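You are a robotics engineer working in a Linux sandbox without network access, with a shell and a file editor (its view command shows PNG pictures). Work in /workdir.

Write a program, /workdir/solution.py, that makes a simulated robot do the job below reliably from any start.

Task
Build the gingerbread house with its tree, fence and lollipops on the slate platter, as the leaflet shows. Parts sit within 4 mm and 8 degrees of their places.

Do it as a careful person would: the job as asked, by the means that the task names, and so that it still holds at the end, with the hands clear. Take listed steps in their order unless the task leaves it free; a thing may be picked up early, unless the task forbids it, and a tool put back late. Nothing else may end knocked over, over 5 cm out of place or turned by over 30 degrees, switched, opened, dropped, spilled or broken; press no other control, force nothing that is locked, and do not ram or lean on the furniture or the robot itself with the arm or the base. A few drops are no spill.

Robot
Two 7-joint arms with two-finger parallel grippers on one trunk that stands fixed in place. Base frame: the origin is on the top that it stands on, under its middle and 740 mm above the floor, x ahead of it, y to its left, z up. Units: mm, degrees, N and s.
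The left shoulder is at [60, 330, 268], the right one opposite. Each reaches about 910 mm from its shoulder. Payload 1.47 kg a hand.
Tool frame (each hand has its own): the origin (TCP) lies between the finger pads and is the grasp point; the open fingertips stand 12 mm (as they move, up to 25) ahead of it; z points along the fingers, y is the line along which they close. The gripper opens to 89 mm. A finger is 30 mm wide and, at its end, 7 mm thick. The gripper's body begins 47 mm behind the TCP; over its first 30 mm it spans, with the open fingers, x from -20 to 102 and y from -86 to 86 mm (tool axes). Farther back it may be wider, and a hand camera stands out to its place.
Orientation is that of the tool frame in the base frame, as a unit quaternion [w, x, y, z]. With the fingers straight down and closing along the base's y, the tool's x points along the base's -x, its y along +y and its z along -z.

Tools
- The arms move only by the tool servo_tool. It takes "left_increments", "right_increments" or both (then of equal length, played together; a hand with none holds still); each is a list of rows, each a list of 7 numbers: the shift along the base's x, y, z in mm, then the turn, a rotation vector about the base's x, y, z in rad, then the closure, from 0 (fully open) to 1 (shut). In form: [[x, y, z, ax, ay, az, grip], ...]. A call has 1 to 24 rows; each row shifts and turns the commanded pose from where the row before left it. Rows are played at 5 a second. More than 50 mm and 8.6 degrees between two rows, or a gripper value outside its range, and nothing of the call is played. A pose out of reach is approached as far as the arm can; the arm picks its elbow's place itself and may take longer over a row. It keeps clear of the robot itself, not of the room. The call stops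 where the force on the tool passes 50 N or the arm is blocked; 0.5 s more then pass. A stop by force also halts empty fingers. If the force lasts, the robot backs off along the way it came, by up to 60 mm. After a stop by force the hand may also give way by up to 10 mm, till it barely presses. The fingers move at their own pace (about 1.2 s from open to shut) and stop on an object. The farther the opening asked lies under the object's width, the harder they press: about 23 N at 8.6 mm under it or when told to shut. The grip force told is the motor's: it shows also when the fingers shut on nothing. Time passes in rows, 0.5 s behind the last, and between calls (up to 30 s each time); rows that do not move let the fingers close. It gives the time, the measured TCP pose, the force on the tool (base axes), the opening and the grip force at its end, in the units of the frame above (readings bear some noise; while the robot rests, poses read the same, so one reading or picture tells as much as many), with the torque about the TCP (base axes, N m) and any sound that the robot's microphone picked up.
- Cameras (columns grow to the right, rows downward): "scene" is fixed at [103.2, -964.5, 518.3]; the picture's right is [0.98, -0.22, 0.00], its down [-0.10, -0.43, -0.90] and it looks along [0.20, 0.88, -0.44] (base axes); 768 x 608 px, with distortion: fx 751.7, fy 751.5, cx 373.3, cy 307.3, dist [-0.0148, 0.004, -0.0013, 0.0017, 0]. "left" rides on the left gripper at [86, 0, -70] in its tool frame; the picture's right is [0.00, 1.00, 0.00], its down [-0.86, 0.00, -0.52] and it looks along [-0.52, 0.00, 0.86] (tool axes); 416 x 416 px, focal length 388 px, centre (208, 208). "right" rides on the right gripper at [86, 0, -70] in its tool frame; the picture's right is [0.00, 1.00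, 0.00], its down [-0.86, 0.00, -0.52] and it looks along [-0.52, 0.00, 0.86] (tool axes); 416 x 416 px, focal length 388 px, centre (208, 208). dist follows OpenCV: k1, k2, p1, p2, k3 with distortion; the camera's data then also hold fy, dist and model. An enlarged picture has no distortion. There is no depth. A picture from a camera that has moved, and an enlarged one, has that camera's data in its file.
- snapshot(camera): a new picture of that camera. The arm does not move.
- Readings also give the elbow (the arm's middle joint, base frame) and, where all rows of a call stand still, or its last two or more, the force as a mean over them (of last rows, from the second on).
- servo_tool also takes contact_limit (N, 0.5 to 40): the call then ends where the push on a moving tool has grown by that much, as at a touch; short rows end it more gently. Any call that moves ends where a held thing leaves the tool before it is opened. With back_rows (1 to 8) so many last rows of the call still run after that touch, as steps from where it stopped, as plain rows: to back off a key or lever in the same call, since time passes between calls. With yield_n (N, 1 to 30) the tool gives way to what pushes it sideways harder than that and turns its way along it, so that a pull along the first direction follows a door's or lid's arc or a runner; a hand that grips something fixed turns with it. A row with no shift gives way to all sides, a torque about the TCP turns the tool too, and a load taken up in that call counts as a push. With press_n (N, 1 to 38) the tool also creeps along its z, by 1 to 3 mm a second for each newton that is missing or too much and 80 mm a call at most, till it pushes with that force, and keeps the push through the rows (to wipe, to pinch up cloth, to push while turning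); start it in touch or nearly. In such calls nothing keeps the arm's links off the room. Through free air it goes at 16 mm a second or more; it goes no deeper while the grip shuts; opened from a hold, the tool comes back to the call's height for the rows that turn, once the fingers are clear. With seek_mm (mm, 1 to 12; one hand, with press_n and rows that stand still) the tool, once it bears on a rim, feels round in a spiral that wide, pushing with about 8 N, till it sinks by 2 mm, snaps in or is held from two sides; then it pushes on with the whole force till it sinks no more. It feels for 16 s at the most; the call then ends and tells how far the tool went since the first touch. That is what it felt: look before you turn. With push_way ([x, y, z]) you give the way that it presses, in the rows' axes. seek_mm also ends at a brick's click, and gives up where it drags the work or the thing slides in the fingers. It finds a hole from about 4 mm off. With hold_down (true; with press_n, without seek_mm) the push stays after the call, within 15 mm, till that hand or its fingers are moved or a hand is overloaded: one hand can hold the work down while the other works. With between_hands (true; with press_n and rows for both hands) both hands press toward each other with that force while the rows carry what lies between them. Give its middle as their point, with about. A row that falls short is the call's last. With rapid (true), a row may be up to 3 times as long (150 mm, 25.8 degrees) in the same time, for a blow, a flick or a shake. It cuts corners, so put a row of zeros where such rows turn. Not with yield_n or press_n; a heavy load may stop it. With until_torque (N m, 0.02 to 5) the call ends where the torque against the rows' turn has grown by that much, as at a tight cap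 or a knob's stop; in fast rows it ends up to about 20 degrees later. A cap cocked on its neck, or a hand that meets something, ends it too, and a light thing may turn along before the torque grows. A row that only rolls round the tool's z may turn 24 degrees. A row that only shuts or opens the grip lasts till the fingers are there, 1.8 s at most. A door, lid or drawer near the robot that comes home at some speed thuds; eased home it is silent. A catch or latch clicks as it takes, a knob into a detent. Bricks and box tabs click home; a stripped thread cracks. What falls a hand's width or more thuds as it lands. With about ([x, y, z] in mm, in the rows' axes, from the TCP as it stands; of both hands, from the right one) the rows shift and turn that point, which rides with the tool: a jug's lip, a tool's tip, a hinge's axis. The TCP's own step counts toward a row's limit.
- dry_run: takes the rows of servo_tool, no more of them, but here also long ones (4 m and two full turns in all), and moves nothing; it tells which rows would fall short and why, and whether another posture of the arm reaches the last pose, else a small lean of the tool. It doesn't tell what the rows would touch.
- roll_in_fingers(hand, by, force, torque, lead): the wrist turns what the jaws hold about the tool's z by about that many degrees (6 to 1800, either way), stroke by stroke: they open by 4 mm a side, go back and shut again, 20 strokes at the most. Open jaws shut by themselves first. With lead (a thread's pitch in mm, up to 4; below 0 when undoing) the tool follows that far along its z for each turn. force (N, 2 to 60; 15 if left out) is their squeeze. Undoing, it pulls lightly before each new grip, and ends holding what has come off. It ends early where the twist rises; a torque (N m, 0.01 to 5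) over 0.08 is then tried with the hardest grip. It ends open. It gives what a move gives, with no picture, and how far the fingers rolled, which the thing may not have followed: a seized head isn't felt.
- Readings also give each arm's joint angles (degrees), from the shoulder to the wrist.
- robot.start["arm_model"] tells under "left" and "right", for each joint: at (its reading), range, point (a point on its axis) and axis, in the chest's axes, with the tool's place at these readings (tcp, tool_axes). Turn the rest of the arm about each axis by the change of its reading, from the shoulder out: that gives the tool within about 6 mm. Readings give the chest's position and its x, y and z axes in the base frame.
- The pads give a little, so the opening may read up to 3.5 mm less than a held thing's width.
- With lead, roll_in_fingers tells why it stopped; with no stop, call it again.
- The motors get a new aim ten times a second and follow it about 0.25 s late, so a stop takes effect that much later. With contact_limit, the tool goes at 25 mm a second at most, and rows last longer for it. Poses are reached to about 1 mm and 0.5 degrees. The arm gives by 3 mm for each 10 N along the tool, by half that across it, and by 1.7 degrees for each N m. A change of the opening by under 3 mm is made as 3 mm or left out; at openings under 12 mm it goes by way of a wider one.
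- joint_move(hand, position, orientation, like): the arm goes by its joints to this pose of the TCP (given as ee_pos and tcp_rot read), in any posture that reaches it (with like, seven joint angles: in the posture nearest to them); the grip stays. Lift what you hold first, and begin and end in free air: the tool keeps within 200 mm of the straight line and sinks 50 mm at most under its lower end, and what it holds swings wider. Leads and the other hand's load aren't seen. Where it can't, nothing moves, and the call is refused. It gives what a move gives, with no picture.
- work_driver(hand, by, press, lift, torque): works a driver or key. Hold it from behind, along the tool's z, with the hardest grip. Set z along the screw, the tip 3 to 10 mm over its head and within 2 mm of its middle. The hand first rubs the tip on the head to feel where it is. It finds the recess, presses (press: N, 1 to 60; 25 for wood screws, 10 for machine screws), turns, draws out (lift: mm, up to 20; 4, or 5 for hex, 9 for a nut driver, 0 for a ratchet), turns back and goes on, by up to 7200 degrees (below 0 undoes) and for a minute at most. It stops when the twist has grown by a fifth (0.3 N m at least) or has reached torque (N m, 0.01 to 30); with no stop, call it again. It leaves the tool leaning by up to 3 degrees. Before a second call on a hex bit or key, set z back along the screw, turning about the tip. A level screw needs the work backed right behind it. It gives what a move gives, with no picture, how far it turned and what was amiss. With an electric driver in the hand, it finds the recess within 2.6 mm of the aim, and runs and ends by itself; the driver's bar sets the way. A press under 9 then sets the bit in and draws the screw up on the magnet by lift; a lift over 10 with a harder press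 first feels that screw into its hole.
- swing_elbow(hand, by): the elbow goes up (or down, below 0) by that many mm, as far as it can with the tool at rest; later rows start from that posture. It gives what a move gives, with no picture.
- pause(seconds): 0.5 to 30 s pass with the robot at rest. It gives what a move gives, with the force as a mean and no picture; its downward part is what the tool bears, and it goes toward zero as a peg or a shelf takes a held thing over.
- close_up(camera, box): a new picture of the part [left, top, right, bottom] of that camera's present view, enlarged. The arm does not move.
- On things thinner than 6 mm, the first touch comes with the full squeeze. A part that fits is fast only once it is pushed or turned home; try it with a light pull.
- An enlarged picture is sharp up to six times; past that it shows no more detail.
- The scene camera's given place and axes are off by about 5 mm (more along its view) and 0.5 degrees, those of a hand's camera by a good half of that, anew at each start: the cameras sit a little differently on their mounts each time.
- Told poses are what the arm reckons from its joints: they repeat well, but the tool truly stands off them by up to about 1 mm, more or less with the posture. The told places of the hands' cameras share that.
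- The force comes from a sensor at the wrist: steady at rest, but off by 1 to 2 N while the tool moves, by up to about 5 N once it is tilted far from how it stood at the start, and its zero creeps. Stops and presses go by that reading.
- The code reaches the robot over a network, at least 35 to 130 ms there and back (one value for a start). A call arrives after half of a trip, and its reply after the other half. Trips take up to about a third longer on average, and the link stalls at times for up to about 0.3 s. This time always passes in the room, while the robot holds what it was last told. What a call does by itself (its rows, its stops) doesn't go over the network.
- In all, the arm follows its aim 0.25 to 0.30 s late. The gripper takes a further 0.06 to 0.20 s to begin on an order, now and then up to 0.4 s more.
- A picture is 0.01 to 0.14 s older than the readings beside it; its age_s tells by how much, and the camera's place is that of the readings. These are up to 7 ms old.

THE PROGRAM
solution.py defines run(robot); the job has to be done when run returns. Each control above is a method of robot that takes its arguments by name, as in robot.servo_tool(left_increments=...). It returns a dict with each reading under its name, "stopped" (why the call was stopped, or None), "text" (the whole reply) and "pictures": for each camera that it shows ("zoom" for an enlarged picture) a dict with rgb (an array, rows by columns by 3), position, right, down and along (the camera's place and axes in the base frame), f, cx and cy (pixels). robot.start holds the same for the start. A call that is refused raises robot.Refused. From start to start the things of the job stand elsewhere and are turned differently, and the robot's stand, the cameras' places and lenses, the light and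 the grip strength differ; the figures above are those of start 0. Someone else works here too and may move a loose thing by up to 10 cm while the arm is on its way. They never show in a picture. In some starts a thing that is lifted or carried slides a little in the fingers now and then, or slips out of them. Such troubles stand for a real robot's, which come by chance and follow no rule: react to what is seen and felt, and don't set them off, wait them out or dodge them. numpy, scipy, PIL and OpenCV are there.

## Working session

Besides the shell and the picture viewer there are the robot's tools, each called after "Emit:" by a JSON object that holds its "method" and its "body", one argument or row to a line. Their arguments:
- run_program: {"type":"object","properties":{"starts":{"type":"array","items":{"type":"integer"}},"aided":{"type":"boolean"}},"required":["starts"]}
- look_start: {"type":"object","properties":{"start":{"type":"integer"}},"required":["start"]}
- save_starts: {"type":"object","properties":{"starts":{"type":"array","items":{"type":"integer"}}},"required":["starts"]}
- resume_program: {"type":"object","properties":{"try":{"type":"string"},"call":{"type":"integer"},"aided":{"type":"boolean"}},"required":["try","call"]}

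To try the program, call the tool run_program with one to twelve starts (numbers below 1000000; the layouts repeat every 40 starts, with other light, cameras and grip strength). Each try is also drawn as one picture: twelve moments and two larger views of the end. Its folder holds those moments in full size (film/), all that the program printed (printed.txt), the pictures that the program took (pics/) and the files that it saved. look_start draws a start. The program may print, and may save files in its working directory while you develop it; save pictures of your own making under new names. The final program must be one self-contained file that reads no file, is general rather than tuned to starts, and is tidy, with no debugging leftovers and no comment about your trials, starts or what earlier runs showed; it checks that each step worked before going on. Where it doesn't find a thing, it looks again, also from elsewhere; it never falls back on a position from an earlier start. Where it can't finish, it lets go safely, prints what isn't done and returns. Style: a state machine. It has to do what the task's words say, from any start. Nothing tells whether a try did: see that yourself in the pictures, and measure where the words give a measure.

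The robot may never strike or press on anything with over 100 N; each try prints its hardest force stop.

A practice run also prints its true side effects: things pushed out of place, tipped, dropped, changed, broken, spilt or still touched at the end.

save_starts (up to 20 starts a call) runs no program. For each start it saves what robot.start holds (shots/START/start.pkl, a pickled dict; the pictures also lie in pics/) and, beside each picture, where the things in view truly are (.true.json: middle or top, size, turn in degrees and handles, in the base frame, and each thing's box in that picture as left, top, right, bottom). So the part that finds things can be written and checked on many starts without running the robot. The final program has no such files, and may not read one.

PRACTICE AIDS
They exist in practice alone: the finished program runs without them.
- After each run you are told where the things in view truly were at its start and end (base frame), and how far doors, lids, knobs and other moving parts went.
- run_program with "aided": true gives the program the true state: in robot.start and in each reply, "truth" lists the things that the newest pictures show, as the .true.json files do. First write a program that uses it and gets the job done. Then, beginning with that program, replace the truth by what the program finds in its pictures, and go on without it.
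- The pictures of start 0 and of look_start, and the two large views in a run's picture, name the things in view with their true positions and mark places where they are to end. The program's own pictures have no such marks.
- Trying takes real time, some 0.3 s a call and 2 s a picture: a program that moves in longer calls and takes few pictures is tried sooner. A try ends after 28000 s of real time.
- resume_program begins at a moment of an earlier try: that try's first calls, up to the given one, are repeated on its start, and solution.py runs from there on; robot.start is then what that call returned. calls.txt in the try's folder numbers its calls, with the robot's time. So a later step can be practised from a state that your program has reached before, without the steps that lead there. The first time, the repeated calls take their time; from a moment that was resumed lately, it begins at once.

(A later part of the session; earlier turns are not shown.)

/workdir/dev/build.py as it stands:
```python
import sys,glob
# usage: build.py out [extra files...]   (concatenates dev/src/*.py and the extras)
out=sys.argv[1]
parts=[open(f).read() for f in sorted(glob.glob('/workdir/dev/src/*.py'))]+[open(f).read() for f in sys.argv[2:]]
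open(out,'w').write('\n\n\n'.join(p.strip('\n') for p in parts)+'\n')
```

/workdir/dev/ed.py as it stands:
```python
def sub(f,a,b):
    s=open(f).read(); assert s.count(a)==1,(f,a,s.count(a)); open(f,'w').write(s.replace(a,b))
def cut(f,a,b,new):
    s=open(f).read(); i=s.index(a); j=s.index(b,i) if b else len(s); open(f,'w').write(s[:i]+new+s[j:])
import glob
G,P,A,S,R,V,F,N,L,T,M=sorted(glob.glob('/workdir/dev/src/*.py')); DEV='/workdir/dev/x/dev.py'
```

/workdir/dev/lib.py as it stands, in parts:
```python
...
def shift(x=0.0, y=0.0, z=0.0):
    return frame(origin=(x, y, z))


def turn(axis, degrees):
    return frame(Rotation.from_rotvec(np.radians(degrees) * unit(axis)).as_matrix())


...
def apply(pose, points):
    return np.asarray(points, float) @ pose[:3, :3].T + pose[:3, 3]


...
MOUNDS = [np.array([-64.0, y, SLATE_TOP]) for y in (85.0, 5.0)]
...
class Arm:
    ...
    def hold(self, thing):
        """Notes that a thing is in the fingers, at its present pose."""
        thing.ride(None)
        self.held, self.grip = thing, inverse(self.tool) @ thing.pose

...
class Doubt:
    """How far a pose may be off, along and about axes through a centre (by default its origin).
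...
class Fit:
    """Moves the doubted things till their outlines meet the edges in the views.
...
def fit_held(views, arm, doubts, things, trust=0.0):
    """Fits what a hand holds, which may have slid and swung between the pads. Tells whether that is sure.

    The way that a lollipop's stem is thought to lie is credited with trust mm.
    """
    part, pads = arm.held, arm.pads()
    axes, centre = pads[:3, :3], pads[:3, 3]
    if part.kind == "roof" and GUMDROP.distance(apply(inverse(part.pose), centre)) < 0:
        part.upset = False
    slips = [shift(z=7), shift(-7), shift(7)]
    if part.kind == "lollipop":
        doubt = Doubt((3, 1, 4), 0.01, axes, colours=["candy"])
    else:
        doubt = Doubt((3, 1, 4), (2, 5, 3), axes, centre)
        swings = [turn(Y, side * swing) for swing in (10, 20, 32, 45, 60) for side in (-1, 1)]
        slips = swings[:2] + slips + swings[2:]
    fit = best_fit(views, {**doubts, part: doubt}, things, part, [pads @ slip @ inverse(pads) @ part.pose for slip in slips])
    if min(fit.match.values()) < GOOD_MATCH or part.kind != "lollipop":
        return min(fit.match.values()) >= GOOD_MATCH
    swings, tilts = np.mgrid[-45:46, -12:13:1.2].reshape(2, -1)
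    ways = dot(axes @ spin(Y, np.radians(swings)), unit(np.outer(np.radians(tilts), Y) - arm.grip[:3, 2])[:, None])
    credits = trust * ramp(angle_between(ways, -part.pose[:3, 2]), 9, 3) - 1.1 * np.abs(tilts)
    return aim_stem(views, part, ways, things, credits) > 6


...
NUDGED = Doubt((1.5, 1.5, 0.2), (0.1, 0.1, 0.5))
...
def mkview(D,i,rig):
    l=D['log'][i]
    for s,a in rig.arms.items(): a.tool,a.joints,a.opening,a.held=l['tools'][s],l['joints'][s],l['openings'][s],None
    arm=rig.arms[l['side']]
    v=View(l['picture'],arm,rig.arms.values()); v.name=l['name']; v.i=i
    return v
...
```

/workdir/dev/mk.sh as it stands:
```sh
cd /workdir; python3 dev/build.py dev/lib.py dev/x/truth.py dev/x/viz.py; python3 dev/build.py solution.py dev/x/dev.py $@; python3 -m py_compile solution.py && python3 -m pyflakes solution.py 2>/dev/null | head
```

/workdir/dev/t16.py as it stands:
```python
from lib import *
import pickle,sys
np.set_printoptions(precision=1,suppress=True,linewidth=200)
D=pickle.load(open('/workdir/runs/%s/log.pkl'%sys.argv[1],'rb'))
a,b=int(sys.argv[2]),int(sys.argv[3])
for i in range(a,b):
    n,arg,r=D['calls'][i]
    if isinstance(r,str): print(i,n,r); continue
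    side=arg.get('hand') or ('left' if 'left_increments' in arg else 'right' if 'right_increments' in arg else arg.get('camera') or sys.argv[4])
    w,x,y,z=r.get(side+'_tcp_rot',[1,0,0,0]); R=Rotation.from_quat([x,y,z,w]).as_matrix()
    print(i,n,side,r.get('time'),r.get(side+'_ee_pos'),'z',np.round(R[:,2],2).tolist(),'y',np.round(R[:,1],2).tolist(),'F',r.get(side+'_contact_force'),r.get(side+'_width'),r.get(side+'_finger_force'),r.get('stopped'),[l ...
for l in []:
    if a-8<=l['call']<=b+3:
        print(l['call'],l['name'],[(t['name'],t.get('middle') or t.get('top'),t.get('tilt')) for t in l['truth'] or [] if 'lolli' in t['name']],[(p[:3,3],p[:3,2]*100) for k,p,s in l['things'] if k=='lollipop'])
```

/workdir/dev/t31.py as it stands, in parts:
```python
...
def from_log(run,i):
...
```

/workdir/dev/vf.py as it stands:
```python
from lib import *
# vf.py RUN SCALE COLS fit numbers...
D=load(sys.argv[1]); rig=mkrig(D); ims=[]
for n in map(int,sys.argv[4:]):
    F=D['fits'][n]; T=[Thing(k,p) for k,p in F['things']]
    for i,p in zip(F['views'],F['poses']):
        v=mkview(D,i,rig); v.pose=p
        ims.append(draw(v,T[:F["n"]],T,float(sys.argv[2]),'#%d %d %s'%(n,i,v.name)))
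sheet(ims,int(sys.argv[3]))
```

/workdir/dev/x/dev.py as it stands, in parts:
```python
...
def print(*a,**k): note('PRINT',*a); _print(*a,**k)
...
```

Emit:
{"method": "run_program", "body": {
  "starts": [99,100,101,103,104,106,107,108,132,137,182,122]
}}

```text
start 99: the program ran to its end; ended at 1232 s after 643 calls; force stops 0; side effects: none; picture: runs/052_start99/film.png
truly, at the start (base frame, mm): slate platter middle [341.0, -68.0, 12.0], turned -96.0 degrees; gingerbread side wall middle [318.0, 168.0, 36.0], turned -90.0 degrees; gingerbread side wall middle [356.0, 168.0, 36.0], turned -90.0 degrees; gingerbread door gable middle [394.0, 168.0, 52.0], turned -90.0 degrees; gingerbread back gable middle [432.0, 168.0, 52.0], turned -90.0 degrees; gingerbread roof panel middle [111.0, 178.0, 11.0], turned 45.0 degrees; gingerbread roof panel middle [177.0, -301.0, 11.0], turned 154.0 degrees; forked tree biscuit middle [445.0, -302.0, 37.0], turned -105.0 degrees; pointed tree biscuit middle [482.0, -311.0, 45.0], turned -105.0 degrees; fence biscuit middle [409.0, -292.0, 26.0], turned -105.0 degrees; orange lollipop middle [380.0, -319.0, 15.0], turned 169.0 degrees; orange lollipop middle [177.0, -176.0, 6.0], turned 32.0 degrees; gingerbread leaflet middle [575.0, 56.0, 133.0], turned -94.0 degrees; wall biscuit holder middle [375.0, 168.0, 9.0], turned -90.0 degrees; garden biscuit holder middle [427.0, -297.0, 12.0], turned -105.0 degrees
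truly, at the end (base frame, mm): slate platter middle [341.0, -68.0, 12.0], turned -96.0 degrees; gingerbread side wall middle [360.0, -61.0, 40.0], turned 173.0 degrees; gingerbread side wall middle [368.0, 10.0, 40.0], turned 173.0 degrees; gingerbread door gable middle [328.0, -22.0, 56.0], turned -96.0 degrees; gingerbread back gable middle [399.0, -30.0, 56.0], turned 84.0 degrees; gingerbread roof panel middle [367.0, 6.0, 90.0], turned -96.0 degrees; gingerbread roof panel middle [359.0, -57.0, 90.0], turned -97.0 degrees; striped candy stick middle [363.0, -26.0, 107.0], turned 84.0 degrees; forked tree biscuit middle [366.0, -150.0, 41.0], turned -97.0 degrees; pointed tree biscuit middle [367.0, -150.0, 49.0], turned 173.0 degrees; fence biscuit middle [281.0, -136.0, 30.0], turned -97.0 degrees; orange lollipop middle [277.0, -54.0, 38.0], turned 149.0 degrees; orange lollipop middle [285.0, 23.0, 38.0], turned 30.0 degrees; wooden lid middle [445.0, 440.0, 18.0], turned -90.0 degrees; orange biscuit cutter middle [245.0, 320.0, 16.0], turned -21.0 degrees; purple biscuit cutter middle [210.0, 400.0, 16.0], turned -90.0 degrees
back gable: the part has left the fingers
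candy stick: the part has left the fingers
The house is built.

start 100: the program ran to its end; ended at 1045 s after 562 calls; force stops 0; side effects: none; picture: runs/052_start100/film.png
truly, at the start (base frame, mm): slate platter middle [370.0, -110.0, 12.0], turned -90.0 degrees; gingerbread side wall middle [338.0, 117.0, 36.0], turned -95.0 degrees; gingerbread side wall middle [376.0, 114.0, 36.0], turned -95.0 degrees; gingerbread door gable middle [414.0, 110.0, 52.0], turned -95.0 degrees; gingerbread back gable middle [452.0, 107.0, 52.0], turned -95.0 degrees; gingerbread roof panel middle [188.0, 176.0, 11.0], turned 136.0 degrees; gingerbread roof panel middle [254.0, -333.0, 11.0], turned 44.0 degrees; striped candy stick middle [219.0, -191.0, 12.0], turned 31.0 degrees; forked tree biscuit middle [427.0, -318.0, 37.0], turned -92.0 degrees; pointed tree biscuit middle [465.0, -320.0, 45.0], turned -92.0 degrees; fence biscuit middle [389.0, -317.0, 26.0], turned -92.0 degrees; orange lollipop middle [94.0, -24.0, 6.0], turned 123.0 degrees; orange lollipop middle [486.0, -110.0, 6.0], turned 100.0 degrees; garden biscuit holder middle [408.0, -318.0, 12.0], turned -92.0 degrees; wall biscuit holder middle [395.0, 112.0, 9.0], turned -95.0 degrees; stick rest middle [219.0, -191.0, 6.0], turned -59.0 degrees
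truly, at the end (base frame, mm): slate platter middle [370.0, -110.0, 12.0], turned -90.0 degrees; gingerbread side wall middle [387.0, -101.0, 40.0], turned 180.0 degrees; gingerbread side wall middle [388.0, -29.0, 40.0], turned 180.0 degrees; gingerbread door gable middle [351.0, -65.0, 56.0], turned -90.0 degrees; gingerbread back gable middle [424.0, -65.0, 56.0], turned -90.0 degrees; gingerbread roof panel middle [387.0, -34.0, 90.0], turned 90.0 degrees; gingerbread roof panel middle [389.0, -97.0, 90.0], turned 90.0 degrees; striped candy stick middle [388.0, -65.0, 107.0], turned -90.0 degrees; forked tree biscuit middle [405.0, -188.0, 41.0], turned -90.0 degrees; pointed tree biscuit middle [405.0, -188.0, 49.0], turned -1.0 degrees; fence biscuit middle [318.0, -184.0, 30.0], turned -90.0 degrees; orange lollipop middle [304.0, -26.0, 38.0], turned 23.0 degrees; orange lollipop middle [306.0, -103.0, 38.0], turned 78.0 degrees; green biscuit cutter middle [380.0, 330.0, 16.0], turned 25.0 degrees; stoneware crock middle [360.0, 465.0, 22.0], turned -90.0 degrees; purple biscuit cutter middle [260.0, 350.0, 16.0], turned -90.0 degrees
candy stick: the part has left the fingers
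The house is built.

start 101: the program ran to its end; ended at 1137 s after 588 calls; force stops 0; side effects: none; picture: runs/052_start101/film.png
truly, at the start (base frame, mm): slate platter middle [393.0, -309.0, 12.0], turned -85.0 degrees; gingerbread side wall middle [395.0, -52.0, 36.0], turned -102.0 degrees; gingerbread side wall middle [432.0, -60.0, 36.0], turned -102.0 degrees; gingerbread door gable middle [469.0, -68.0, 52.0], turned -102.0 degrees; gingerbread back gable middle [506.0, -76.0, 52.0], turned -102.0 degrees; gingerbread roof panel middle [179.0, -119.0, 11.0], turned -169.0 degrees; gingerbread roof panel middle [138.0, -533.0, 11.0], turned -31.0 degrees; striped candy stick middle [225.0, -270.0, 12.0], turned 16.0 degrees; forked tree biscuit middle [447.0, -572.0, 37.0], turned -92.0 degrees; pointed tree biscuit middle [485.0, -573.0, 45.0], turned -92.0 degrees; fence biscuit middle [409.0, -570.0, 26.0], turned -92.0 degrees; orange lollipop middle [153.0, -438.0, 6.0], turned -103.0 degrees; orange lollipop middle [270.0, -395.0, 6.0], turned -75.0 degrees; wall biscuit holder middle [450.0, -64.0, 9.0], turned -102.0 degrees; green biscuit cutter middle [380.0, 130.0, 16.0], turned 25.0 degrees; orange biscuit cutter middle [295.0, 70.0, 16.0], turned -21.0 degrees
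truly, at the end (base frame, mm): slate platter middle [393.0, -309.0, 12.0], turned -85.0 degrees; gingerbread side wall middle [410.0, -299.0, 40.0], turned 5.0 degrees; gingerbread side wall middle [404.0, -227.0, 40.0], turned -175.0 degrees; gingerbread door gable middle [371.0, -266.0, 56.0], turned -85.0 degrees; gingerbread back gable middle [443.0, -260.0, 56.0], turned -85.0 degrees; gingerbread roof panel middle [406.0, -231.0, 90.0], turned 95.0 degrees; gingerbread roof panel middle [409.0, -294.0, 90.0], turned 95.0 degrees; striped candy stick middle [407.0, -263.0, 107.0], turned 95.0 degrees; forked tree biscuit middle [435.0, -383.0, 41.0], turned -85.0 degrees; pointed tree biscuit middle [434.0, -384.0, 49.0], turned 7.0 degrees; fence biscuit middle [348.0, -388.0, 30.0], turned -85.0 degrees; orange lollipop middle [328.0, -308.0, 38.0], turned 145.0 degrees; orange lollipop middle [321.0, -231.0, 38.0], turned 23.0 degrees; teal biscuit cutter middle [390.0, 400.0, 16.0], turned 48.0 degrees; pink biscuit cutter middle [260.0, 375.0, 16.0], turned -67.0 degrees; yellow biscuit cutter middle [295.0, 460.0, 16.0], turned 2.0 degrees
right lollipop: the part has left the fingers
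The house is built.

start 103: the program ran to its end; ended at 975 s after 558 calls; force stops 0; side effects: none; picture: runs/052_start103/film.png
truly, at the start (base frame, mm): slate platter middle [377.0, -299.0, 12.0], turned -88.0 degrees; gingerbread side wall middle [351.0, -92.0, 36.0], turned -70.0 degrees; gingerbread side wall middle [386.0, -79.0, 36.0], turned -70.0 degrees; gingerbread door gable middle [422.0, -67.0, 52.0], turned -70.0 degrees; gingerbread back gable middle [458.0, -54.0, 52.0], turned -70.0 degrees; gingerbread roof panel middle [190.0, -163.0, 11.0], turned -166.0 degrees; gingerbread roof panel middle [162.0, -582.0, 11.0], turned -87.0 degrees; striped candy stick middle [227.0, -355.0, 12.0], turned 24.0 degrees; forked tree biscuit middle [408.0, -537.0, 37.0], turned -92.0 degrees; pointed tree biscuit middle [446.0, -538.0, 45.0], turned -92.0 degrees; fence biscuit middle [370.0, -536.0, 26.0], turned -92.0 degrees; orange lollipop middle [337.0, -537.0, 14.0], turned 34.0 degrees; orange lollipop middle [225.0, -445.0, 6.0], turned -19.0 degrees; wall biscuit holder middle [404.0, -73.0, 9.0], turned -70.0 degrees; orange biscuit cutter middle [295.0, 70.0, 16.0], turned -21.0 degrees; green biscuit cutter middle [380.0, 130.0, 16.0], turned 25.0 degrees
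truly, at the end (base frame, mm): slate platter middle [377.0, -299.0, 12.0], turned -88.0 degrees; gingerbread side wall middle [395.0, -289.0, 40.0], turned 2.0 degrees; gingerbread side wall middle [392.0, -218.0, 40.0], turned -178.0 degrees; gingerbread door gable middle [357.0, -255.0, 56.0], turned -88.0 degrees; gingerbread back gable middle [430.0, -252.0, 56.0], turned -88.0 degrees; gingerbread roof panel middle [394.0, -286.0, 90.0], turned -88.0 degrees; gingerbread roof panel middle [392.0, -222.0, 90.0], turned -88.0 degrees; striped candy stick middle [394.0, -254.0, 107.0], turned 92.0 degrees; forked tree biscuit middle [415.0, -376.0, 41.0], turned -89.0 degrees; pointed tree biscuit middle [414.0, -376.0, 49.0], turned 3.0 degrees; fence biscuit middle [328.0, -375.0, 30.0], turned -88.0 degrees; orange lollipop middle [311.0, -296.0, 38.0], turned 179.0 degrees; orange lollipop middle [311.0, -216.0, 38.0], turned 27.0 degrees; teal biscuit cutter middle [390.0, 400.0, 16.0], turned 48.0 degrees; stoneware crock middle [360.0, 265.0, 22.0], turned -90.0 degrees; garden biscuit holder middle [390.0, -536.0, 12.0], turned -92.0 degrees
The house is built.

start 104: the program ran to its end; ended at 1012 s after 547 calls; force stops 0; side effects: none; picture: runs/052_start104/film.png
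truly, at the start (base frame, mm): slate platter middle [398.0, -47.0, 12.0], turned -88.0 degrees; gingerbread side wall middle [332.0, 196.0, 36.0], turned -93.0 degrees; gingerbread side wall middle [370.0, 194.0, 36.0], turned -93.0 degrees; gingerbread door gable middle [408.0, 191.0, 52.0], turned -93.0 degrees; gingerbread back gable middle [446.0, 189.0, 52.0], turned -93.0 degrees; gingerbread roof panel middle [185.0, 101.0, 11.0], turned -133.0 degrees; gingerbread roof panel middle [153.0, -180.0, 11.0], turned -168.0 degrees; striped candy stick middle [265.0, -98.0, 12.0], turned 21.0 degrees; forked tree biscuit middle [411.0, -275.0, 37.0], turned -96.0 degrees; pointed tree biscuit middle [449.0, -279.0, 45.0], turned -96.0 degrees; fence biscuit middle [373.0, -271.0, 26.0], turned -96.0 degrees; orange lollipop middle [520.0, -385.0, 6.0], turned 162.0 degrees; orange lollipop middle [269.0, -190.0, 6.0], turned -87.0 degrees; gingerbread leaflet middle [601.0, -30.0, 133.0], turned -90.0 degrees; wall biscuit holder middle [389.0, 193.0, 9.0], turned -93.0 degrees; garden biscuit holder middle [392.0, -273.0, 12.0], turned -96.0 degrees
truly, at the end (base frame, mm): slate platter middle [398.0, -47.0, 12.0], turned -88.0 degrees; gingerbread side wall middle [415.0, -38.0, 40.0], turned -179.0 degrees; gingerbread side wall middle [413.0, 34.0, 40.0], turned -178.0 degrees; gingerbread door gable middle [379.0, -3.0, 56.0], turned -88.0 degrees; gingerbread back gable middle [450.0, -1.0, 56.0], turned -88.0 degrees; gingerbread roof panel middle [412.0, 30.0, 90.0], turned 92.0 degrees; gingerbread roof panel middle [415.0, -34.0, 90.0], turned -88.0 degrees; striped candy stick middle [414.0, -2.0, 107.0], turned 92.0 degrees; forked tree biscuit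 middle [435.0, -123.0, 41.0], turned -88.0 degrees; pointed tree biscuit middle [435.0, -124.0, 49.0], turned -178.0 degrees; fence biscuit middle [350.0, -125.0, 30.0], turned -88.0 degrees; orange lollipop middle [332.0, 36.0, 38.0], turned 23.0 degrees; orange lollipop middle [335.0, -46.0, 38.0], turned 123.0 degrees; green biscuit cutter middle [380.0, 380.0, 16.0], turned 25.0 degrees; orange biscuit cutter middle [295.0, 320.0, 16.0], turned -21.0 degrees; purple biscuit cutter middle [260.0, 400.0, 16.0], turned -90.0 degrees
The house is built.

start 106: the program ran to its end; ended at 1218 s after 658 calls; force stops 0; side effects: none; picture: runs/052_start106/film.png
truly, at the start (base frame, mm): slate platter middle [314.0, -60.0, 12.0], turned -89.0 degrees; gingerbread side wall middle [283.0, 179.0, 36.0], turned -93.0 degrees; gingerbread side wall middle [321.0, 177.0, 36.0], turned -93.0 degrees; gingerbread door gable middle [358.0, 175.0, 52.0], turned -93.0 degrees; gingerbread back gable middle [396.0, 173.0, 52.0], turned -93.0 degrees; gingerbread roof panel middle [150.0, 160.0, 11.0], turned -84.0 degrees; gingerbread roof panel middle [230.0, -279.0, 11.0], turned -174.0 degrees; striped candy stick middle [154.0, -107.0, 12.0], turned -6.0 degrees; forked tree biscuit middle [383.0, -283.0, 37.0], turned -87.0 degrees; pointed tree biscuit middle [420.0, -281.0, 45.0], turned -87.0 degrees; fence biscuit middle [345.0, -285.0, 26.0], turned -87.0 degrees; orange lollipop middle [75.0, -4.0, 6.0], turned 136.0 degrees; orange lollipop middle [432.0, 5.0, 6.0], turned 39.0 degrees; garden biscuit holder middle [364.0, -284.0, 12.0], turned -87.0 degrees; gingerbread leaflet middle [587.0, -96.0, 133.0], turned -89.0 degrees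; wall biscuit holder middle [340.0, 176.0, 9.0], turned -93.0 degrees
truly, at the end (base frame, mm): slate platter middle [314.0, -60.0, 12.0], turned -89.0 degrees; gingerbread side wall middle [332.0, -51.0, 40.0], turned -179.0 degrees; gingerbread side wall middle [331.0, 20.0, 40.0], turned -179.0 degrees; gingerbread door gable middle [296.0, -15.0, 56.0], turned -89.0 degrees; gingerbread back gable middle [368.0, -15.0, 56.0], turned -90.0 degrees; gingerbread roof panel middle [331.0, 16.0, 90.0], turned -90.0 degrees; gingerbread roof panel middle [332.0, -47.0, 90.0], turned -90.0 degrees; striped candy stick middle [331.0, -15.0, 107.0], turned 90.0 degrees; forked tree biscuit middle [350.0, -138.0, 41.0], turned 91.0 degrees; pointed tree biscuit middle [349.0, -138.0, 49.0], turned -179.0 degrees; fence biscuit middle [263.0, -136.0, 30.0], turned -90.0 degrees; orange lollipop middle [250.0, -55.0, 38.0], turned 40.0 degrees; orange lollipop middle [249.0, 25.0, 38.0], turned 61.0 degrees; green biscuit cutter middle [330.0, 380.0, 16.0], turned 25.0 degrees; wooden lid middle [445.0, 440.0, 18.0], turned -90.0 degrees; orange biscuit cutter middle [245.0, 320.0, 16.0], turned -21.0 degrees
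right wall: the part or the platter is not seen as expected
right wall: the part or the platter is not seen as expected
back gable: the part has left the fingers
forked tree: the part has left the fingers
The house is built.

start 107: the program ran to its end; ended at 888 s after 511 calls; force stops 0; side effects: none; picture: runs/052_start107/film.png
truly, at the start (base frame, mm): slate platter middle [407.0, -112.0, 12.0], turned -89.0 degrees; gingerbread side wall middle [326.0, 138.0, 36.0], turned -89.0 degrees; gingerbread side wall middle [364.0, 139.0, 36.0], turned -89.0 degrees; gingerbread door gable middle [402.0, 140.0, 52.0], turned -89.0 degrees; gingerbread back gable middle [440.0, 141.0, 52.0], turned -89.0 degrees; gingerbread roof panel middle [213.0, 76.0, 11.0], turned 180.0 degrees; gingerbread roof panel middle [198.0, -306.0, 11.0], turned -33.0 degrees; striped candy stick middle [236.0, -167.0, 12.0], turned -31.0 degrees; forked tree biscuit middle [388.0, -379.0, 37.0], turned -92.0 degrees; pointed tree biscuit middle [426.0, -381.0, 45.0], turned -92.0 degrees; fence biscuit middle [350.0, -378.0, 26.0], turned -92.0 degrees; orange lollipop middle [271.0, -68.0, 6.0], turned -153.0 degrees; orange lollipop middle [509.0, -385.0, 6.0], turned 138.0 degrees; gingerbread leaflet middle [630.0, -47.0, 133.0], turned -87.0 degrees; garden biscuit holder middle [369.0, -379.0, 12.0], turned -92.0 degrees; wall biscuit holder middle [383.0, 139.0, 9.0], turned -89.0 degrees
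truly, at the end (base frame, mm): slate platter middle [407.0, -112.0, 12.0], turned -89.0 degrees; gingerbread side wall middle [425.0, -103.0, 40.0], turned -179.0 degrees; gingerbread side wall middle [424.0, -32.0, 40.0], turned -179.0 degrees; gingerbread door gable middle [389.0, -68.0, 56.0], turned -89.0 degrees; gingerbread back gable middle [460.0, -67.0, 56.0], turned -89.0 degrees; gingerbread roof panel middle [422.0, -36.0, 90.0], turned 91.0 degrees; gingerbread roof panel middle [424.0, -99.0, 90.0], turned 91.0 degrees; striped candy stick middle [424.0, -68.0, 107.0], turned 91.0 degrees; forked tree biscuit middle [443.0, -190.0, 41.0], turned -89.0 degrees; pointed tree biscuit middle [443.0, -190.0, 49.0], turned 1.0 degrees; fence biscuit middle [356.0, -188.0, 30.0], turned -89.0 degrees; orange lollipop middle [340.0, -29.0, 38.0], turned 22.0 degrees; orange lollipop middle [343.0, -106.0, 38.0], turned 78.0 degrees; green biscuit cutter middle [380.0, 330.0, 16.0], turned 25.0 degrees; stoneware crock middle [360.0, 465.0, 22.0], turned -90.0 degrees; orange biscuit cutter middle [295.0, 270.0, 16.0], turned -21.0 degrees
The house is built.

start 108: the program ran to its end; ended at 1012 s after 571 calls; force stops 0; side effects: none; picture: runs/052_start108/film.png
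truly, at the start (base frame, mm): slate platter middle [373.0, -305.0, 12.0], turned -81.0 degrees; gingerbread side wall middle [295.0, -50.0, 36.0], turned -104.0 degrees; gingerbread side wall middle [332.0, -59.0, 36.0], turned -104.0 degrees; gingerbread door gable middle [369.0, -68.0, 52.0], turned -104.0 degrees; gingerbread back gable middle [406.0, -77.0, 52.0], turned -104.0 degrees; gingerbread roof panel middle [61.0, -197.0, 11.0], turned 127.0 degrees; gingerbread roof panel middle [240.0, -527.0, 11.0], turned 57.0 degrees; striped candy stick middle [228.0, -306.0, 12.0], turned 12.0 degrees; forked tree biscuit middle [418.0, -530.0, 37.0], turned -92.0 degrees; pointed tree biscuit middle [456.0, -531.0, 45.0], turned -92.0 degrees; fence biscuit middle [380.0, -528.0, 26.0], turned -92.0 degrees; orange lollipop middle [160.0, -405.0, 6.0], turned 169.0 degrees; orange lollipop middle [570.0, -590.0, 6.0], turned -115.0 degrees; wall biscuit holder middle [350.0, -63.0, 9.0], turned -104.0 degrees; garden biscuit holder middle [399.0, -529.0, 12.0], turned -92.0 degrees; gingerbread leaflet middle [623.0, -262.0, 133.0], turned -96.0 degrees
truly, at the end (base frame, mm): slate platter middle [373.0, -305.0, 12.0], turned -81.0 degrees; gingerbread side wall middle [389.0, -293.0, 40.0], turned 9.0 degrees; gingerbread side wall middle [378.0, -222.0, 40.0], turned -171.0 degrees; gingerbread door gable middle [348.0, -263.0, 56.0], turned -81.0 degrees; gingerbread back gable middle [419.0, -252.0, 56.0], turned -81.0 degrees; gingerbread roof panel middle [388.0, -289.0, 90.0], turned 99.0 degrees; gingerbread roof panel middle [378.0, -226.0, 90.0], turned -81.0 degrees; striped candy stick middle [383.0, -258.0, 107.0], turned 99.0 degrees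; forked tree biscuit middle [419.0, -377.0, 41.0], turned -81.0 degrees; pointed tree biscuit middle [420.0, -376.0, 49.0], turned 9.0 degrees; fence biscuit middle [333.0, -386.0, 30.0], turned -81.0 degrees; orange lollipop middle [307.0, -309.0, 38.0], turned -119.0 degrees; orange lollipop middle [296.0, -232.0, 38.0], turned 32.0 degrees; teal biscuit cutter middle [390.0, 400.0, 16.0], turned 48.0 degrees; pink biscuit cutter middle [260.0, 375.0, 16.0], turned -67.0 degrees; yellow biscuit cutter middle [295.0, 460.0, 16.0], turned 2.0 degrees
right lollipop: the part has left the fingers
The house is built.

start 132: the program ran to its end; ended at 856 s after 530 calls; force stops 0; side effects: none; picture: runs/052_start132/film.png
truly, at the start (base frame, mm): slate platter middle [370.0, -310.0, 12.0], turned -90.0 degrees; gingerbread side wall middle [335.0, -52.0, 36.0], turned -92.0 degrees; gingerbread side wall middle [373.0, -53.0, 36.0], turned -92.0 degrees; gingerbread door gable middle [411.0, -54.0, 52.0], turned -92.0 degrees; gingerbread back gable middle [449.0, -55.0, 52.0], turned -92.0 degrees; gingerbread roof panel middle [171.0, -51.0, 11.0], turned -47.0 degrees; gingerbread roof panel middle [145.0, -466.0, 11.0], turned -156.0 degrees; striped candy stick middle [246.0, -303.0, 12.0], turned 2.0 degrees; forked tree biscuit middle [398.0, -575.0, 37.0], turned -102.0 degrees; pointed tree biscuit middle [435.0, -583.0, 45.0], turned -102.0 degrees; fence biscuit middle [361.0, -568.0, 26.0], turned -102.0 degrees; orange lollipop middle [248.0, -432.0, 6.0], turned -48.0 degrees; orange lollipop middle [166.0, -317.0, 6.0], turned 38.0 degrees; wall biscuit holder middle [392.0, -54.0, 9.0], turned -92.0 degrees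; orange biscuit cutter middle [295.0, 70.0, 16.0], turned -21.0 degrees; green biscuit cutter middle [380.0, 130.0, 16.0], turned 25.0 degrees
truly, at the end (base frame, mm): slate platter middle [370.0, -310.0, 12.0], turned -90.0 degrees; gingerbread side wall middle [389.0, -301.0, 40.0], turned 0.0 degrees; gingerbread side wall middle [388.0, -229.0, 40.0], turned -180.0 degrees; gingerbread door gable middle [353.0, -265.0, 56.0], turned -90.0 degrees; gingerbread back gable middle [424.0, -265.0, 56.0], turned -90.0 degrees; gingerbread roof panel middle [388.0, -233.0, 90.0], turned -90.0 degrees; gingerbread roof panel middle [388.0, -297.0, 90.0], turned -90.0 degrees; striped candy stick middle [387.0, -265.0, 107.0], turned 90.0 degrees; forked tree biscuit middle [405.0, -387.0, 41.0], turned -90.0 degrees; pointed tree biscuit middle [406.0, -387.0, 49.0], turned 0.0 degrees; fence biscuit middle [318.0, -385.0, 30.0], turned -89.0 degrees; orange lollipop middle [308.0, -224.0, 38.0], turned 22.0 degrees; orange lollipop middle [307.0, -305.0, 38.0], turned -178.0 degrees; teal biscuit cutter middle [390.0, 400.0, 16.0], turned 48.0 degrees; stoneware crock middle [360.0, 265.0, 22.0], turned -90.0 degrees; garden biscuit holder middle [378.0, -571.0, 12.0], turned -102.0 degrees
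The house is built.

start 137: the program ran to its end; ended at 911 s after 517 calls; force stops 0; side effects: none; picture: runs/052_start137/film.png
truly, at the start (base frame, mm): slate platter middle [367.0, -115.0, 12.0], turned -89.0 degrees; gingerbread side wall middle [337.0, 131.0, 36.0], turned -90.0 degrees; gingerbread side wall middle [375.0, 131.0, 36.0], turned -90.0 degrees; gingerbread door gable middle [413.0, 131.0, 52.0], turned -90.0 degrees; gingerbread back gable middle [451.0, 131.0, 52.0], turned -90.0 degrees; gingerbread roof panel middle [200.0, 61.0, 11.0], turned -69.0 degrees; gingerbread roof panel middle [191.0, -340.0, 11.0], turned -172.0 degrees; striped candy stick middle [226.0, -46.0, 12.0], turned -35.0 degrees; forked tree biscuit middle [398.0, -328.0, 37.0], turned -91.0 degrees; pointed tree biscuit middle [436.0, -329.0, 45.0], turned -91.0 degrees; fence biscuit middle [360.0, -328.0, 26.0], turned -91.0 degrees; orange lollipop middle [494.0, -340.0, 6.0], turned 9.0 degrees; orange lollipop middle [489.0, -217.0, 6.0], turned 34.0 degrees; garden biscuit holder middle [379.0, -328.0, 12.0], turned -91.0 degrees; gingerbread leaflet middle [643.0, -202.0, 133.0], turned -89.0 degrees; wall biscuit holder middle [394.0, 131.0, 9.0], turned -90.0 degrees
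truly, at the end (base frame, mm): slate platter middle [367.0, -115.0, 12.0], turned -89.0 degrees; gingerbread side wall middle [385.0, -105.0, 40.0], turned -179.0 degrees; gingerbread side wall middle [383.0, -33.0, 40.0], turned -178.0 degrees; gingerbread door gable middle [348.0, -70.0, 56.0], turned -89.0 degrees; gingerbread back gable middle [420.0, -68.0, 56.0], turned -89.0 degrees; gingerbread roof panel middle [382.0, -37.0, 90.0], turned -88.0 degrees; gingerbread roof panel middle [383.0, -101.0, 90.0], turned -88.0 degrees; striped candy stick middle [385.0, -69.0, 107.0], turned -88.0 degrees; forked tree biscuit middle [404.0, -191.0, 41.0], turned -88.0 degrees; pointed tree biscuit middle [405.0, -191.0, 49.0], turned 0.0 degrees; fence biscuit middle [318.0, -190.0, 30.0], turned -89.0 degrees; orange lollipop middle [300.0, -33.0, 38.0], turned 21.0 degrees; orange lollipop middle [304.0, -110.0, 38.0], turned 43.0 degrees; green biscuit cutter middle [380.0, 330.0, 16.0], turned 25.0 degrees; stoneware crock middle [360.0, 465.0, 22.0], turned -90.0 degrees; purple biscuit cutter middle [260.0, 350.0, 16.0], turned -90.0 degrees
The house is built.

start 182: the program ran to its end; ended at 947 s after 528 calls; force stops 0; side effects: none; picture: runs/052_start182/film.png
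truly, at the start (base frame, mm): slate platter middle [361.0, -311.0, 12.0], turned -89.0 degrees; gingerbread side wall middle [294.0, -70.0, 36.0], turned -84.0 degrees; gingerbread side wall middle [332.0, -66.0, 36.0], turned -84.0 degrees; gingerbread door gable middle [370.0, -62.0, 52.0], turned -84.0 degrees; gingerbread back gable middle [408.0, -58.0, 52.0], turned -84.0 degrees; gingerbread roof panel middle [69.0, -164.0, 11.0], turned -109.0 degrees; gingerbread roof panel middle [230.0, -588.0, 11.0], turned -104.0 degrees; striped candy stick middle [201.0, -340.0, 12.0], turned -8.0 degrees; forked tree biscuit middle [420.0, -517.0, 37.0], turned -89.0 degrees; pointed tree biscuit middle [458.0, -517.0, 45.0], turned -89.0 degrees; fence biscuit middle [382.0, -518.0, 26.0], turned -89.0 degrees; orange lollipop middle [148.0, -473.0, 6.0], turned -64.0 degrees; orange lollipop middle [447.0, -641.0, 6.0], turned 153.0 degrees; wall biscuit holder middle [351.0, -64.0, 9.0], turned -84.0 degrees; green biscuit cutter middle [380.0, 130.0, 16.0], turned 25.0 degrees; orange biscuit cutter middle [295.0, 70.0, 16.0], turned -21.0 degrees
truly, at the end (base frame, mm): slate platter middle [361.0, -311.0, 12.0], turned -89.0 degrees; gingerbread side wall middle [379.0, -302.0, 40.0], turned 1.0 degrees; gingerbread side wall middle [378.0, -230.0, 40.0], turned -179.0 degrees; gingerbread door gable middle [343.0, -266.0, 56.0], turned -89.0 degrees; gingerbread back gable middle [414.0, -265.0, 56.0], turned -89.0 degrees; gingerbread roof panel middle [379.0, -297.0, 90.0], turned -89.0 degrees; gingerbread roof panel middle [377.0, -234.0, 90.0], turned -89.0 degrees; striped candy stick middle [379.0, -265.0, 107.0], turned -89.0 degrees; forked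 tree biscuit middle [398.0, -388.0, 41.0], turned -88.0 degrees; pointed tree biscuit middle [398.0, -388.0, 49.0], turned 1.0 degrees; fence biscuit middle [311.0, -387.0, 30.0], turned -89.0 degrees; orange lollipop middle [299.0, -307.0, 38.0], turned 161.0 degrees; orange lollipop middle [298.0, -226.0, 38.0], turned 40.0 degrees; teal biscuit cutter middle [390.0, 400.0, 16.0], turned 48.0 degrees; stoneware crock middle [360.0, 265.0, 22.0], turned -90.0 degrees; white biscuit cutter middle [485.0, 335.0, 16.0], turned 71.0 degrees
The house is built.

start 122: the program ran to its end; ended at 1028 s after 562 calls; force stops 0; side effects: none; picture: runs/052_start122/film.png
truly, at the start (base frame, mm): slate platter middle [310.0, -47.0, 12.0], turned -91.0 degrees; gingerbread side wall middle [284.0, 198.0, 36.0], turned -90.0 degrees; gingerbread side wall middle [322.0, 198.0, 36.0], turned -90.0 degrees; gingerbread door gable middle [360.0, 198.0, 52.0], turned -90.0 degrees; gingerbread back gable middle [398.0, 199.0, 52.0], turned -90.0 degrees; gingerbread roof panel middle [178.0, 203.0, 11.0], turned 142.0 degrees; gingerbread roof panel middle [136.0, -223.0, 11.0], turned 92.0 degrees; striped candy stick middle [147.0, -97.0, 12.0], turned -11.0 degrees; forked tree biscuit middle [346.0, -286.0, 37.0], turned -94.0 degrees; pointed tree biscuit middle [384.0, -289.0, 45.0], turned -94.0 degrees; fence biscuit middle [308.0, -283.0, 26.0], turned -94.0 degrees; orange lollipop middle [135.0, 46.0, 6.0], turned -77.0 degrees; orange lollipop middle [423.0, -70.0, 6.0], turned 12.0 degrees; gingerbread leaflet middle [580.0, 20.0, 133.0], turned -92.0 degrees; wall biscuit holder middle [341.0, 198.0, 9.0], turned -90.0 degrees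; garden biscuit holder middle [327.0, -285.0, 12.0], turned -94.0 degrees
truly, at the end (base frame, mm): slate platter middle [310.0, -47.0, 12.0], turned -91.0 degrees; gingerbread side wall middle [327.0, -38.0, 40.0], turned 179.0 degrees; gingerbread side wall middle [329.0, 34.0, 40.0], turned 179.0 degrees; gingerbread door gable middle [293.0, -1.0, 56.0], turned -91.0 degrees; gingerbread back gable middle [364.0, -3.0, 56.0], turned -92.0 degrees; gingerbread roof panel middle [329.0, 29.0, 90.0], turned 89.0 degrees; gingerbread roof panel middle [328.0, -34.0, 90.0], turned 89.0 degrees; striped candy stick middle [328.0, -2.0, 107.0], turned 89.0 degrees; forked tree biscuit middle [343.0, -125.0, 41.0], turned -91.0 degrees; pointed tree biscuit middle [343.0, -125.0, 49.0], turned 179.0 degrees; fence biscuit middle [256.0, -121.0, 30.0], turned -92.0 degrees; orange lollipop middle [246.0, -42.0, 38.0], turned 135.0 degrees; orange lollipop middle [249.0, 38.0, 38.0], turned 141.0 degrees; green biscuit cutter middle [330.0, 380.0, 16.0], turned 25.0 degrees; wooden lid middle [445.0, 440.0, 18.0], turned -90.0 degrees; orange biscuit cutter middle [245.0, 320.0, 16.0], turned -21.0 degrees
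right lollipop: the part has left the fingers
The house is built.
```

```bash
cd /workdir/dev; diff -rq src src_bak13; ls ../runs | tail -13; cat meas.py; awk '/== right wall/{p=1} /== left wall/{p=0} p' ../runs/052_start106/notes.txt | cut -c1-170 | head -40; grep -l "BUG" ../runs/05[012]_*/notes.txt
```

```text
051_start98
052_start100
052_start101
052_start103
052_start104
052_start106
052_start107
052_start108
052_start122
052_start132
052_start137
052_start182
052_start99
# meas.py: reads 'truly, at the end' lines on stdin; the offsets of the parts' middles from their places
from lib import *
import re
for line in sys.stdin:
    it=[(n.strip(),np.array(eval(p)),float(t)) for n,p,t in re.findall(r'([a-z ]+) middle (\[[^\]]*\]), turned (-?[\d.]+)',line)]
    if not it: continue
    _,c,a=next(i for i in it if 'platter' in i[0])
    def rel(a): return shift(c[0],c[1])@turn(Z,a+90)
    def table(a):
        out=[]
        for s in STEPS:
            g=Thing(s.kind,rel(a)@s.pose); key={'wall':'side wall','roof':'roof'}.get(s.kind,s.kind)
            cands=[(np.linalg.norm((p-g.middle)[:2]),p[2]-g.middle[2],t) for n,p,t in it if key in n and 'holder' not in n]
            d,dz,t=min(cands) if cands else (99,0,0)
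            out.append((s.name,d,dz,abs((t-a+45)%90-45)))
        return out
    o=table(a)
    print(' '.join('%s %.1f'%(''.join(w[0] for w in n.split()),d) for n,d,dz,t in o),'| worst xy %.1f, z %.1f, turn %.0f'%(max(x[1] for x in o),max(abs(x[2]) for x in o if 'roof' not in x[0]),max(x[3] for x in o if 'lolli' not in x[0])))
  50  114 == right wall left cost 0.4 width 6 
  55  145    fit#3 [14] wall m0.90/241 [-0.2 -0.   0. ] [-0.  -0.8 -0.1] 
  58  152 pick open 5.3 squeeze 26.3 cpu 0
  61  159    low carry n 21 fall mean 37 max 47 astray 4
  66  165    fit#4 [15, 16] P m0.92/620 [-0.6  0.6] | wall m0.47/332 [-0.  0.  2.] [-1.1  0.4 -0.3] 
  69  178    fit#5 [15, 16, 17] P m0.88/976 [-0.6  0.4] | wall m0.46/489 [-0.  -0.2  2. ] [-1.   0.6 -0.2] 
  78  205    fit#6 [15, 16, 17, 18] P m0.87/1338 [-0.5  0.4] | wall m0.43/587 [-0.4 -0.1  1.7] [-0.8  0.6 -0.2] 
  78  205 align  cpu 29
  78  205 PRINT right wall: the part or the platter is not seen as expected
  95  238    fit#7 [19, 20, 21] P m0.88/1825 [-0.3 -0.1] 
  95  238    fit#8 [19, 20, 21] wall ra m0.93/231 [-0.2  0.1 -0. ] [-0.   0.  -0.1] 
  95  238    fit#9 [19, 20, 21] garden  m0.96/218 [-0.4 -0.9  0. ] [ 0. -0. -0.] 
 101  258    low carry n 23 fall mean 42 max 42 astray 5
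 106  263    fit#10 [22, 23] P m0.93/745 [0.3 0.6] | wall m0.49/313 [-1.   0.4  1.3] [-1.  -0.6 -0.3] 
 113  283    fit#11 [22, 23, 24] P m0.90/1113 [0.3 0.5] | wall m0.44/417 [-1.   0.3  1.4] [-1.  -0.8 -0.1] 
 118  298    fit#12 [22, 23, 24, 25] P m0.88/1468 [0.3 0.5] | wall m0.44/609 [-0.8  0.7  1.4] [ 1.3 -0.8 -0.1] 
 118  298 align  cpu 25
 118  298 PRINT right wall: the part or the platter is not seen as expected
 132  327    fit#13 [26, 27, 28] P m0.90/1998 [ 0.4 -0.1] 
 132  327    fit#14 [26, 27, 28] wall ra m0.96/173 [-0.6  0.1  0. ] [-0. -0.  0.] 
 132  327    fit#15 [26, 27, 28] garden  m0.97/219 [ 0.2 -0.4  0. ] [ 0. -0. -0.] 
 140  347    low carry n 23 fall mean 40 max 42 astray 50
 145  353    fit#16 [29, 30] P m0.91/620 [-0.7  0.8] | wall m0.50/356 [-0.2 -0.1  1.6] [-0.9 -0.3 -0.4] 
 150  360    fit#17 [31, 32] P m0.95/605 [-0.1 -0. ] | wall m0.88/303 [ 0.5  0.6 16.4] [-0.1  0.3  0.5] 
 155  366    fit#18 [33, 34] P m0.95/604 [-0.1  0. ] | wall m0.95/334 [ 0.4 -0.2  0.4] [ 0.4  0.  -0.7] 
 160  370    fit#19 [35, 36] P m0.95/586 [ 0.1 -0.1] | wall m0.95/342 [-0.3  0.1 -0.3] [0.5 0.1 0. ] 
 165  376    fit#20 [37, 38] P m0.99/574 [-0.1  0.1] | wall m0.89/278 [ 0.1  0.4 -0.1] [-0.9  0.1  0.3] 
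 165  376 insert open 5.3 squeeze 6.0 misfit 0.5 1.1 cpu 0
 171  382    fit#21 [39, 40] P m0.99/752 [0.3 0.1] | wall m0.93/424 [-0.3  0.1 -0. ] [-0.9  0.1  0.2] 
 171  382 check  misfit 0.2 0.4 cpu 0
```

```bash
cd /workdir/dev; cat > e1.py <<'E'
from ed import *
sub(F,'    slips = [shift(z=7), shift(-7), shift(7)]\n','    slips = [shift(z=7), shift(-7), shift(7), shift(z=15)]\n')
E
python3 e1.py; sh mk.sh; cat > t79.py <<'E'
from t31 import *
np.set_printoptions(precision=1,suppress=True,linewidth=200)
for idx in ((15,16),(22,23),(29,30)):
    B,D=from_log('052_start106',idx[1]); T=B.table; l=D['log'][idx[1]]
    side=next(s for s in l['held'] if l['held'][s][0] is not None); arm=B.rig.arms[side]; part=T.things[l['held'][side][0]]
    arm.hold(part); part.upset=False; before=part.middle
    views=[mkview(D,i,B.rig) for i in idx]
    for k,a in B.rig.arms.items(): a.tool=l['tools'][k]; a.opening=l['openings'][k]
    ok=fit_held(views,arm,{T.platter:NUDGED},T.things)
    print(idx,ok,(part.middle-before)@arm.tool[:3,:3],Fit(views,{part:Doubt(1,1)},T.things).match[part])
E
python3 t79.py; python3 vf.py 052_start106 0.8 4 4 17
```

```text
Traceback (most recent call last):
  File "/workdir/dev/t79.py", line 9, in <module>
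    ok=fit_held(views,arm,{T.platter:NUDGED},T.things)
  File "/workdir/dev/lib.py", line 1296, in fit_held
    if part.kind == "roof" and GUMDROP.distance(apply(inverse(part.pose), centre)) < 0:
       ^^^^^^^^^
AttributeError: 'NoneType' object has no attribute 'kind'
```

View /workdir/dev/m1.png

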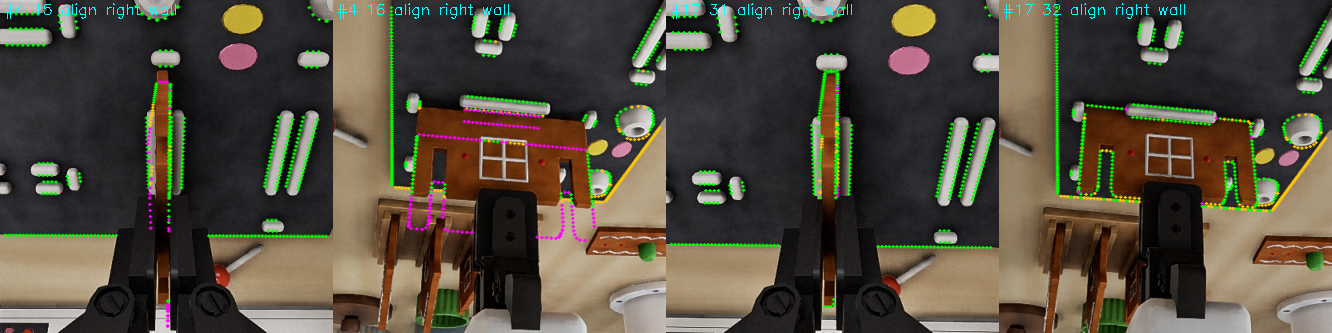

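```bash
cd /workdir/dev; cat > t79.py <<'E'
from t31 import *
np.set_printoptions(precision=1,suppress=True,linewidth=200)
for idx in ((15,16),(22,23),(29,30)):
    B,D=from_log('052_start106',idx[1]); T=B.table; l=D['log'][idx[1]]
    views=[mkview(D,i,B.rig) for i in idx]
    for k,a in B.rig.arms.items(): a.tool=l['tools'][k]; a.opening=l['openings'][k]
    side=next(s for s in l['held'] if l['held'][s][0] is not None); arm=B.rig.arms[side]; part=T.things[l['held'][side][0]]
    arm.hold(part); part.upset=False; before=part.middle
    ok=fit_held(views,arm,{T.platter:NUDGED},T.things)
    print(idx,ok,(part.middle-before)@arm.tool[:3,:3],Fit(views,{part:Doubt(1,1)},T.things).match[part])
E
python3 t79.py; python3 t16.py 052_start106 54 62 left | cut -c1-170; for r in ../runs/052_*; do grep -h "stem margin" $r/notes.txt; done | awk '{n++; if($5<=6)f++} END{print n,f}'; grep -h "insert.*misfit\|check  misfit" ../runs/052_*/notes.txt | grep check | awk '{print $5}' | sort -n | tail -12 | tr '\n' ' '
```

```text
(15, 16) True [ 0.   0.2 20.4] 0.9029411764705882
(22, 23) True [-1.1  0.7 19.9] 0.904
(29, 30) True [-0.2  0.  20. ] 0.8977556109725686
54 snapshot left None None z [0.0, 0.0, 1.0] y [0.0, 1.0, 0.0] F None None None None []
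55 servo_tool left 145.7 [281.1, 179.9, 121.2] z [0.02, -0.01, -1.0] y [-1.0, 0.06, -0.02] F [0.3, 0.0, 0.1] 17.9 0.1 None []
56 servo_tool left 150.7 [281.6, 178.8, 66.9] z [0.02, -0.0, -1.0] y [-1.0, 0.06, -0.02] F [0.5, 0.1, 0.1] 17.9 0.1 None []
57 servo_tool left 152.0 [281.5, 178.9, 66.8] z [0.02, -0.0, -1.0] y [-1.0, 0.06, -0.02] F [0.4, 0.2, 0.1] 5.3 26.3 None []
58 servo_tool left 153.8 [281.0, 179.3, 95.9] z [0.02, 0.0, -1.0] y [-1.0, 0.06, -0.02] F [0.4, 0.0, -0.4] 5.3 6.2 None []
59 dry_run left None None z [0.0, 0.0, 1.0] y [0.0, 1.0, 0.0] F None None None None []
60 servo_tool left 159.3 [331.7, -51.5, 99.3] z [-0.01, -0.0, -1.0] y [-0.01, 1.0, -0.0] F [0.5, 0.2, -0.4] 5.3 5.7 None []
61 pause left 160.7 [331.6, -51.5, 99.2] z [-0.0, -0.0, -1.0] y [-0.01, 1.0, -0.0] F [0.6, 0.2, -0.3] 5.3 5.8 None []
80 4
3.5 3.5 3.8 5.8 5.9 6.1 6.2 6.4 6.4 6.8 7.2 7.5 
```

```bash
cd /workdir/dev; ls ../runs/052_start99; for r in ../runs/052_*; do echo -n "$(basename $r): "; awk '/== .*lollipop/{p=1} p&&/ check  misfit/{printf "%s ",$5} p&&/lollipo m.*misfit/{printf "[%s/%s] ",$(NF-1),$NF}' $r/notes.txt; echo; done; python3 - <<'E'
from lib import *
rows={99:((341,-68),-96,[(277,-54),(285,23)]),100:((370,-110),-90,[(304,-26),(306,-103)]),101:((393,-309),-85,[(328,-308),(321,-231)]),103:((377,-299),-88,[(311,-296),(311,-216)]),104:((398,-47),-88,[(332,36),(335,-46)]),106:((314,-60),-89,[(250,-55),(249,25)]),107:((407,-112),-89,[(340,-29),(343,-106)]),108:((373,-305),-81,[(307,-309),(296,-232)]),132:((370,-310),-90,[(308,-224),(307,-305)]),137:((367,-115),-89,[(300,-33),(304,-110)]),182:((361,-311),-89,[(299,-307),(298,-226)]),122:((310,-47),-91,[(246,-42),(249,38)])}
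for s,(c,a,L) in rows.items():
    g=apply(shift(*c)@turn(Z,a+90),MOUNDS)[:,:2]
    print(s,[round(float(np.linalg.norm(g-p,axis=1).min()),1) for p in L])
E
```

```text
calls.txt
film
film.png
log.pkl
notes.txt
pics
printed.txt
solution.py
052_start100: 2.9 7.5 2.7 [2.7/4.2] [3.5/5.0] 
052_start101: 2.5 2.2 [2.9/4.1] [2.5/3.8] 
052_start103: 6.4 1.9 2.3 [1.7/2.1] [2.0/3.1] 
052_start104: 6.8 1.9 3.5 2.6 [2.1/2.7] [3.0/3.8] 
052_start106: 1.8 5.9 2.3 [2.5/3.6] [2.5/3.3] 
052_start107: 2.9 7.2 2.7 [3.1/4.2] [2.7/4.2] 
052_start108: 2.0 3.5 3.1 [3.7/5.5] [2.5/3.2] 
052_start122: 2.1 6.2 6.4 2.0 [2.7/4.2] [2.6/3.7] 
052_start132: 6.1 2.0 3.3 2.0 [3.1/4.4] [1.9/2.6] 
052_start137: 2.8 2.9 [2.8/4.1] [2.9/4.4] 
052_start182: 3.8 2.8 5.8 2.8 [2.5/3.3] [4.2/5.8] 
052_start99: 2.6 2.8 [2.5/3.1] [2.5/4.0] 
99 [2.5, 1.3]
100 [2.2, 2.0]
101 [1.8, 1.4]
103 [1.9, 1.0]
104 [1.0, 2.1]
106 [1.1, 1.2]
107 [1.8, 2.1]
108 [2.3, 1.1]
132 [2.2, 1.0]
137 [2.4, 1.6]
182 [2.1, 2.7]
122 [1.1, 1.9]
```

```bash
cd /workdir/dev; cp -r src src_bak14; cat x/exp13.py; sed -i 's/^SEED *= *2/SEED=3/' x/exp13.py; sh mk.sh dev/x/exp13.py; tail -8 ../solution.py
```

```text
def experiment(B):
    rng=np.random.default_rng(int(abs(sum(B.rig.robot.start['left_ee_pos']))*10)+SEED)
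    DROPS.update({s.name:rng.uniform(0,0.9) for s in STEPS if rng.uniform()<0.45})
    note('DROPS',{k:round(v,2) for k,v in DROPS.items()}); B.run()
SEED=2
Builder.review=review


def experiment(B):
    rng=np.random.default_rng(int(abs(sum(B.rig.robot.start['left_ee_pos']))*10)+SEED)
    DROPS.update({s.name:rng.uniform(0,0.9) for s in STEPS if rng.uniform()<0.45})
    note('DROPS',{k:round(v,2) for k,v in DROPS.items()}); B.run()
SEED=3
```

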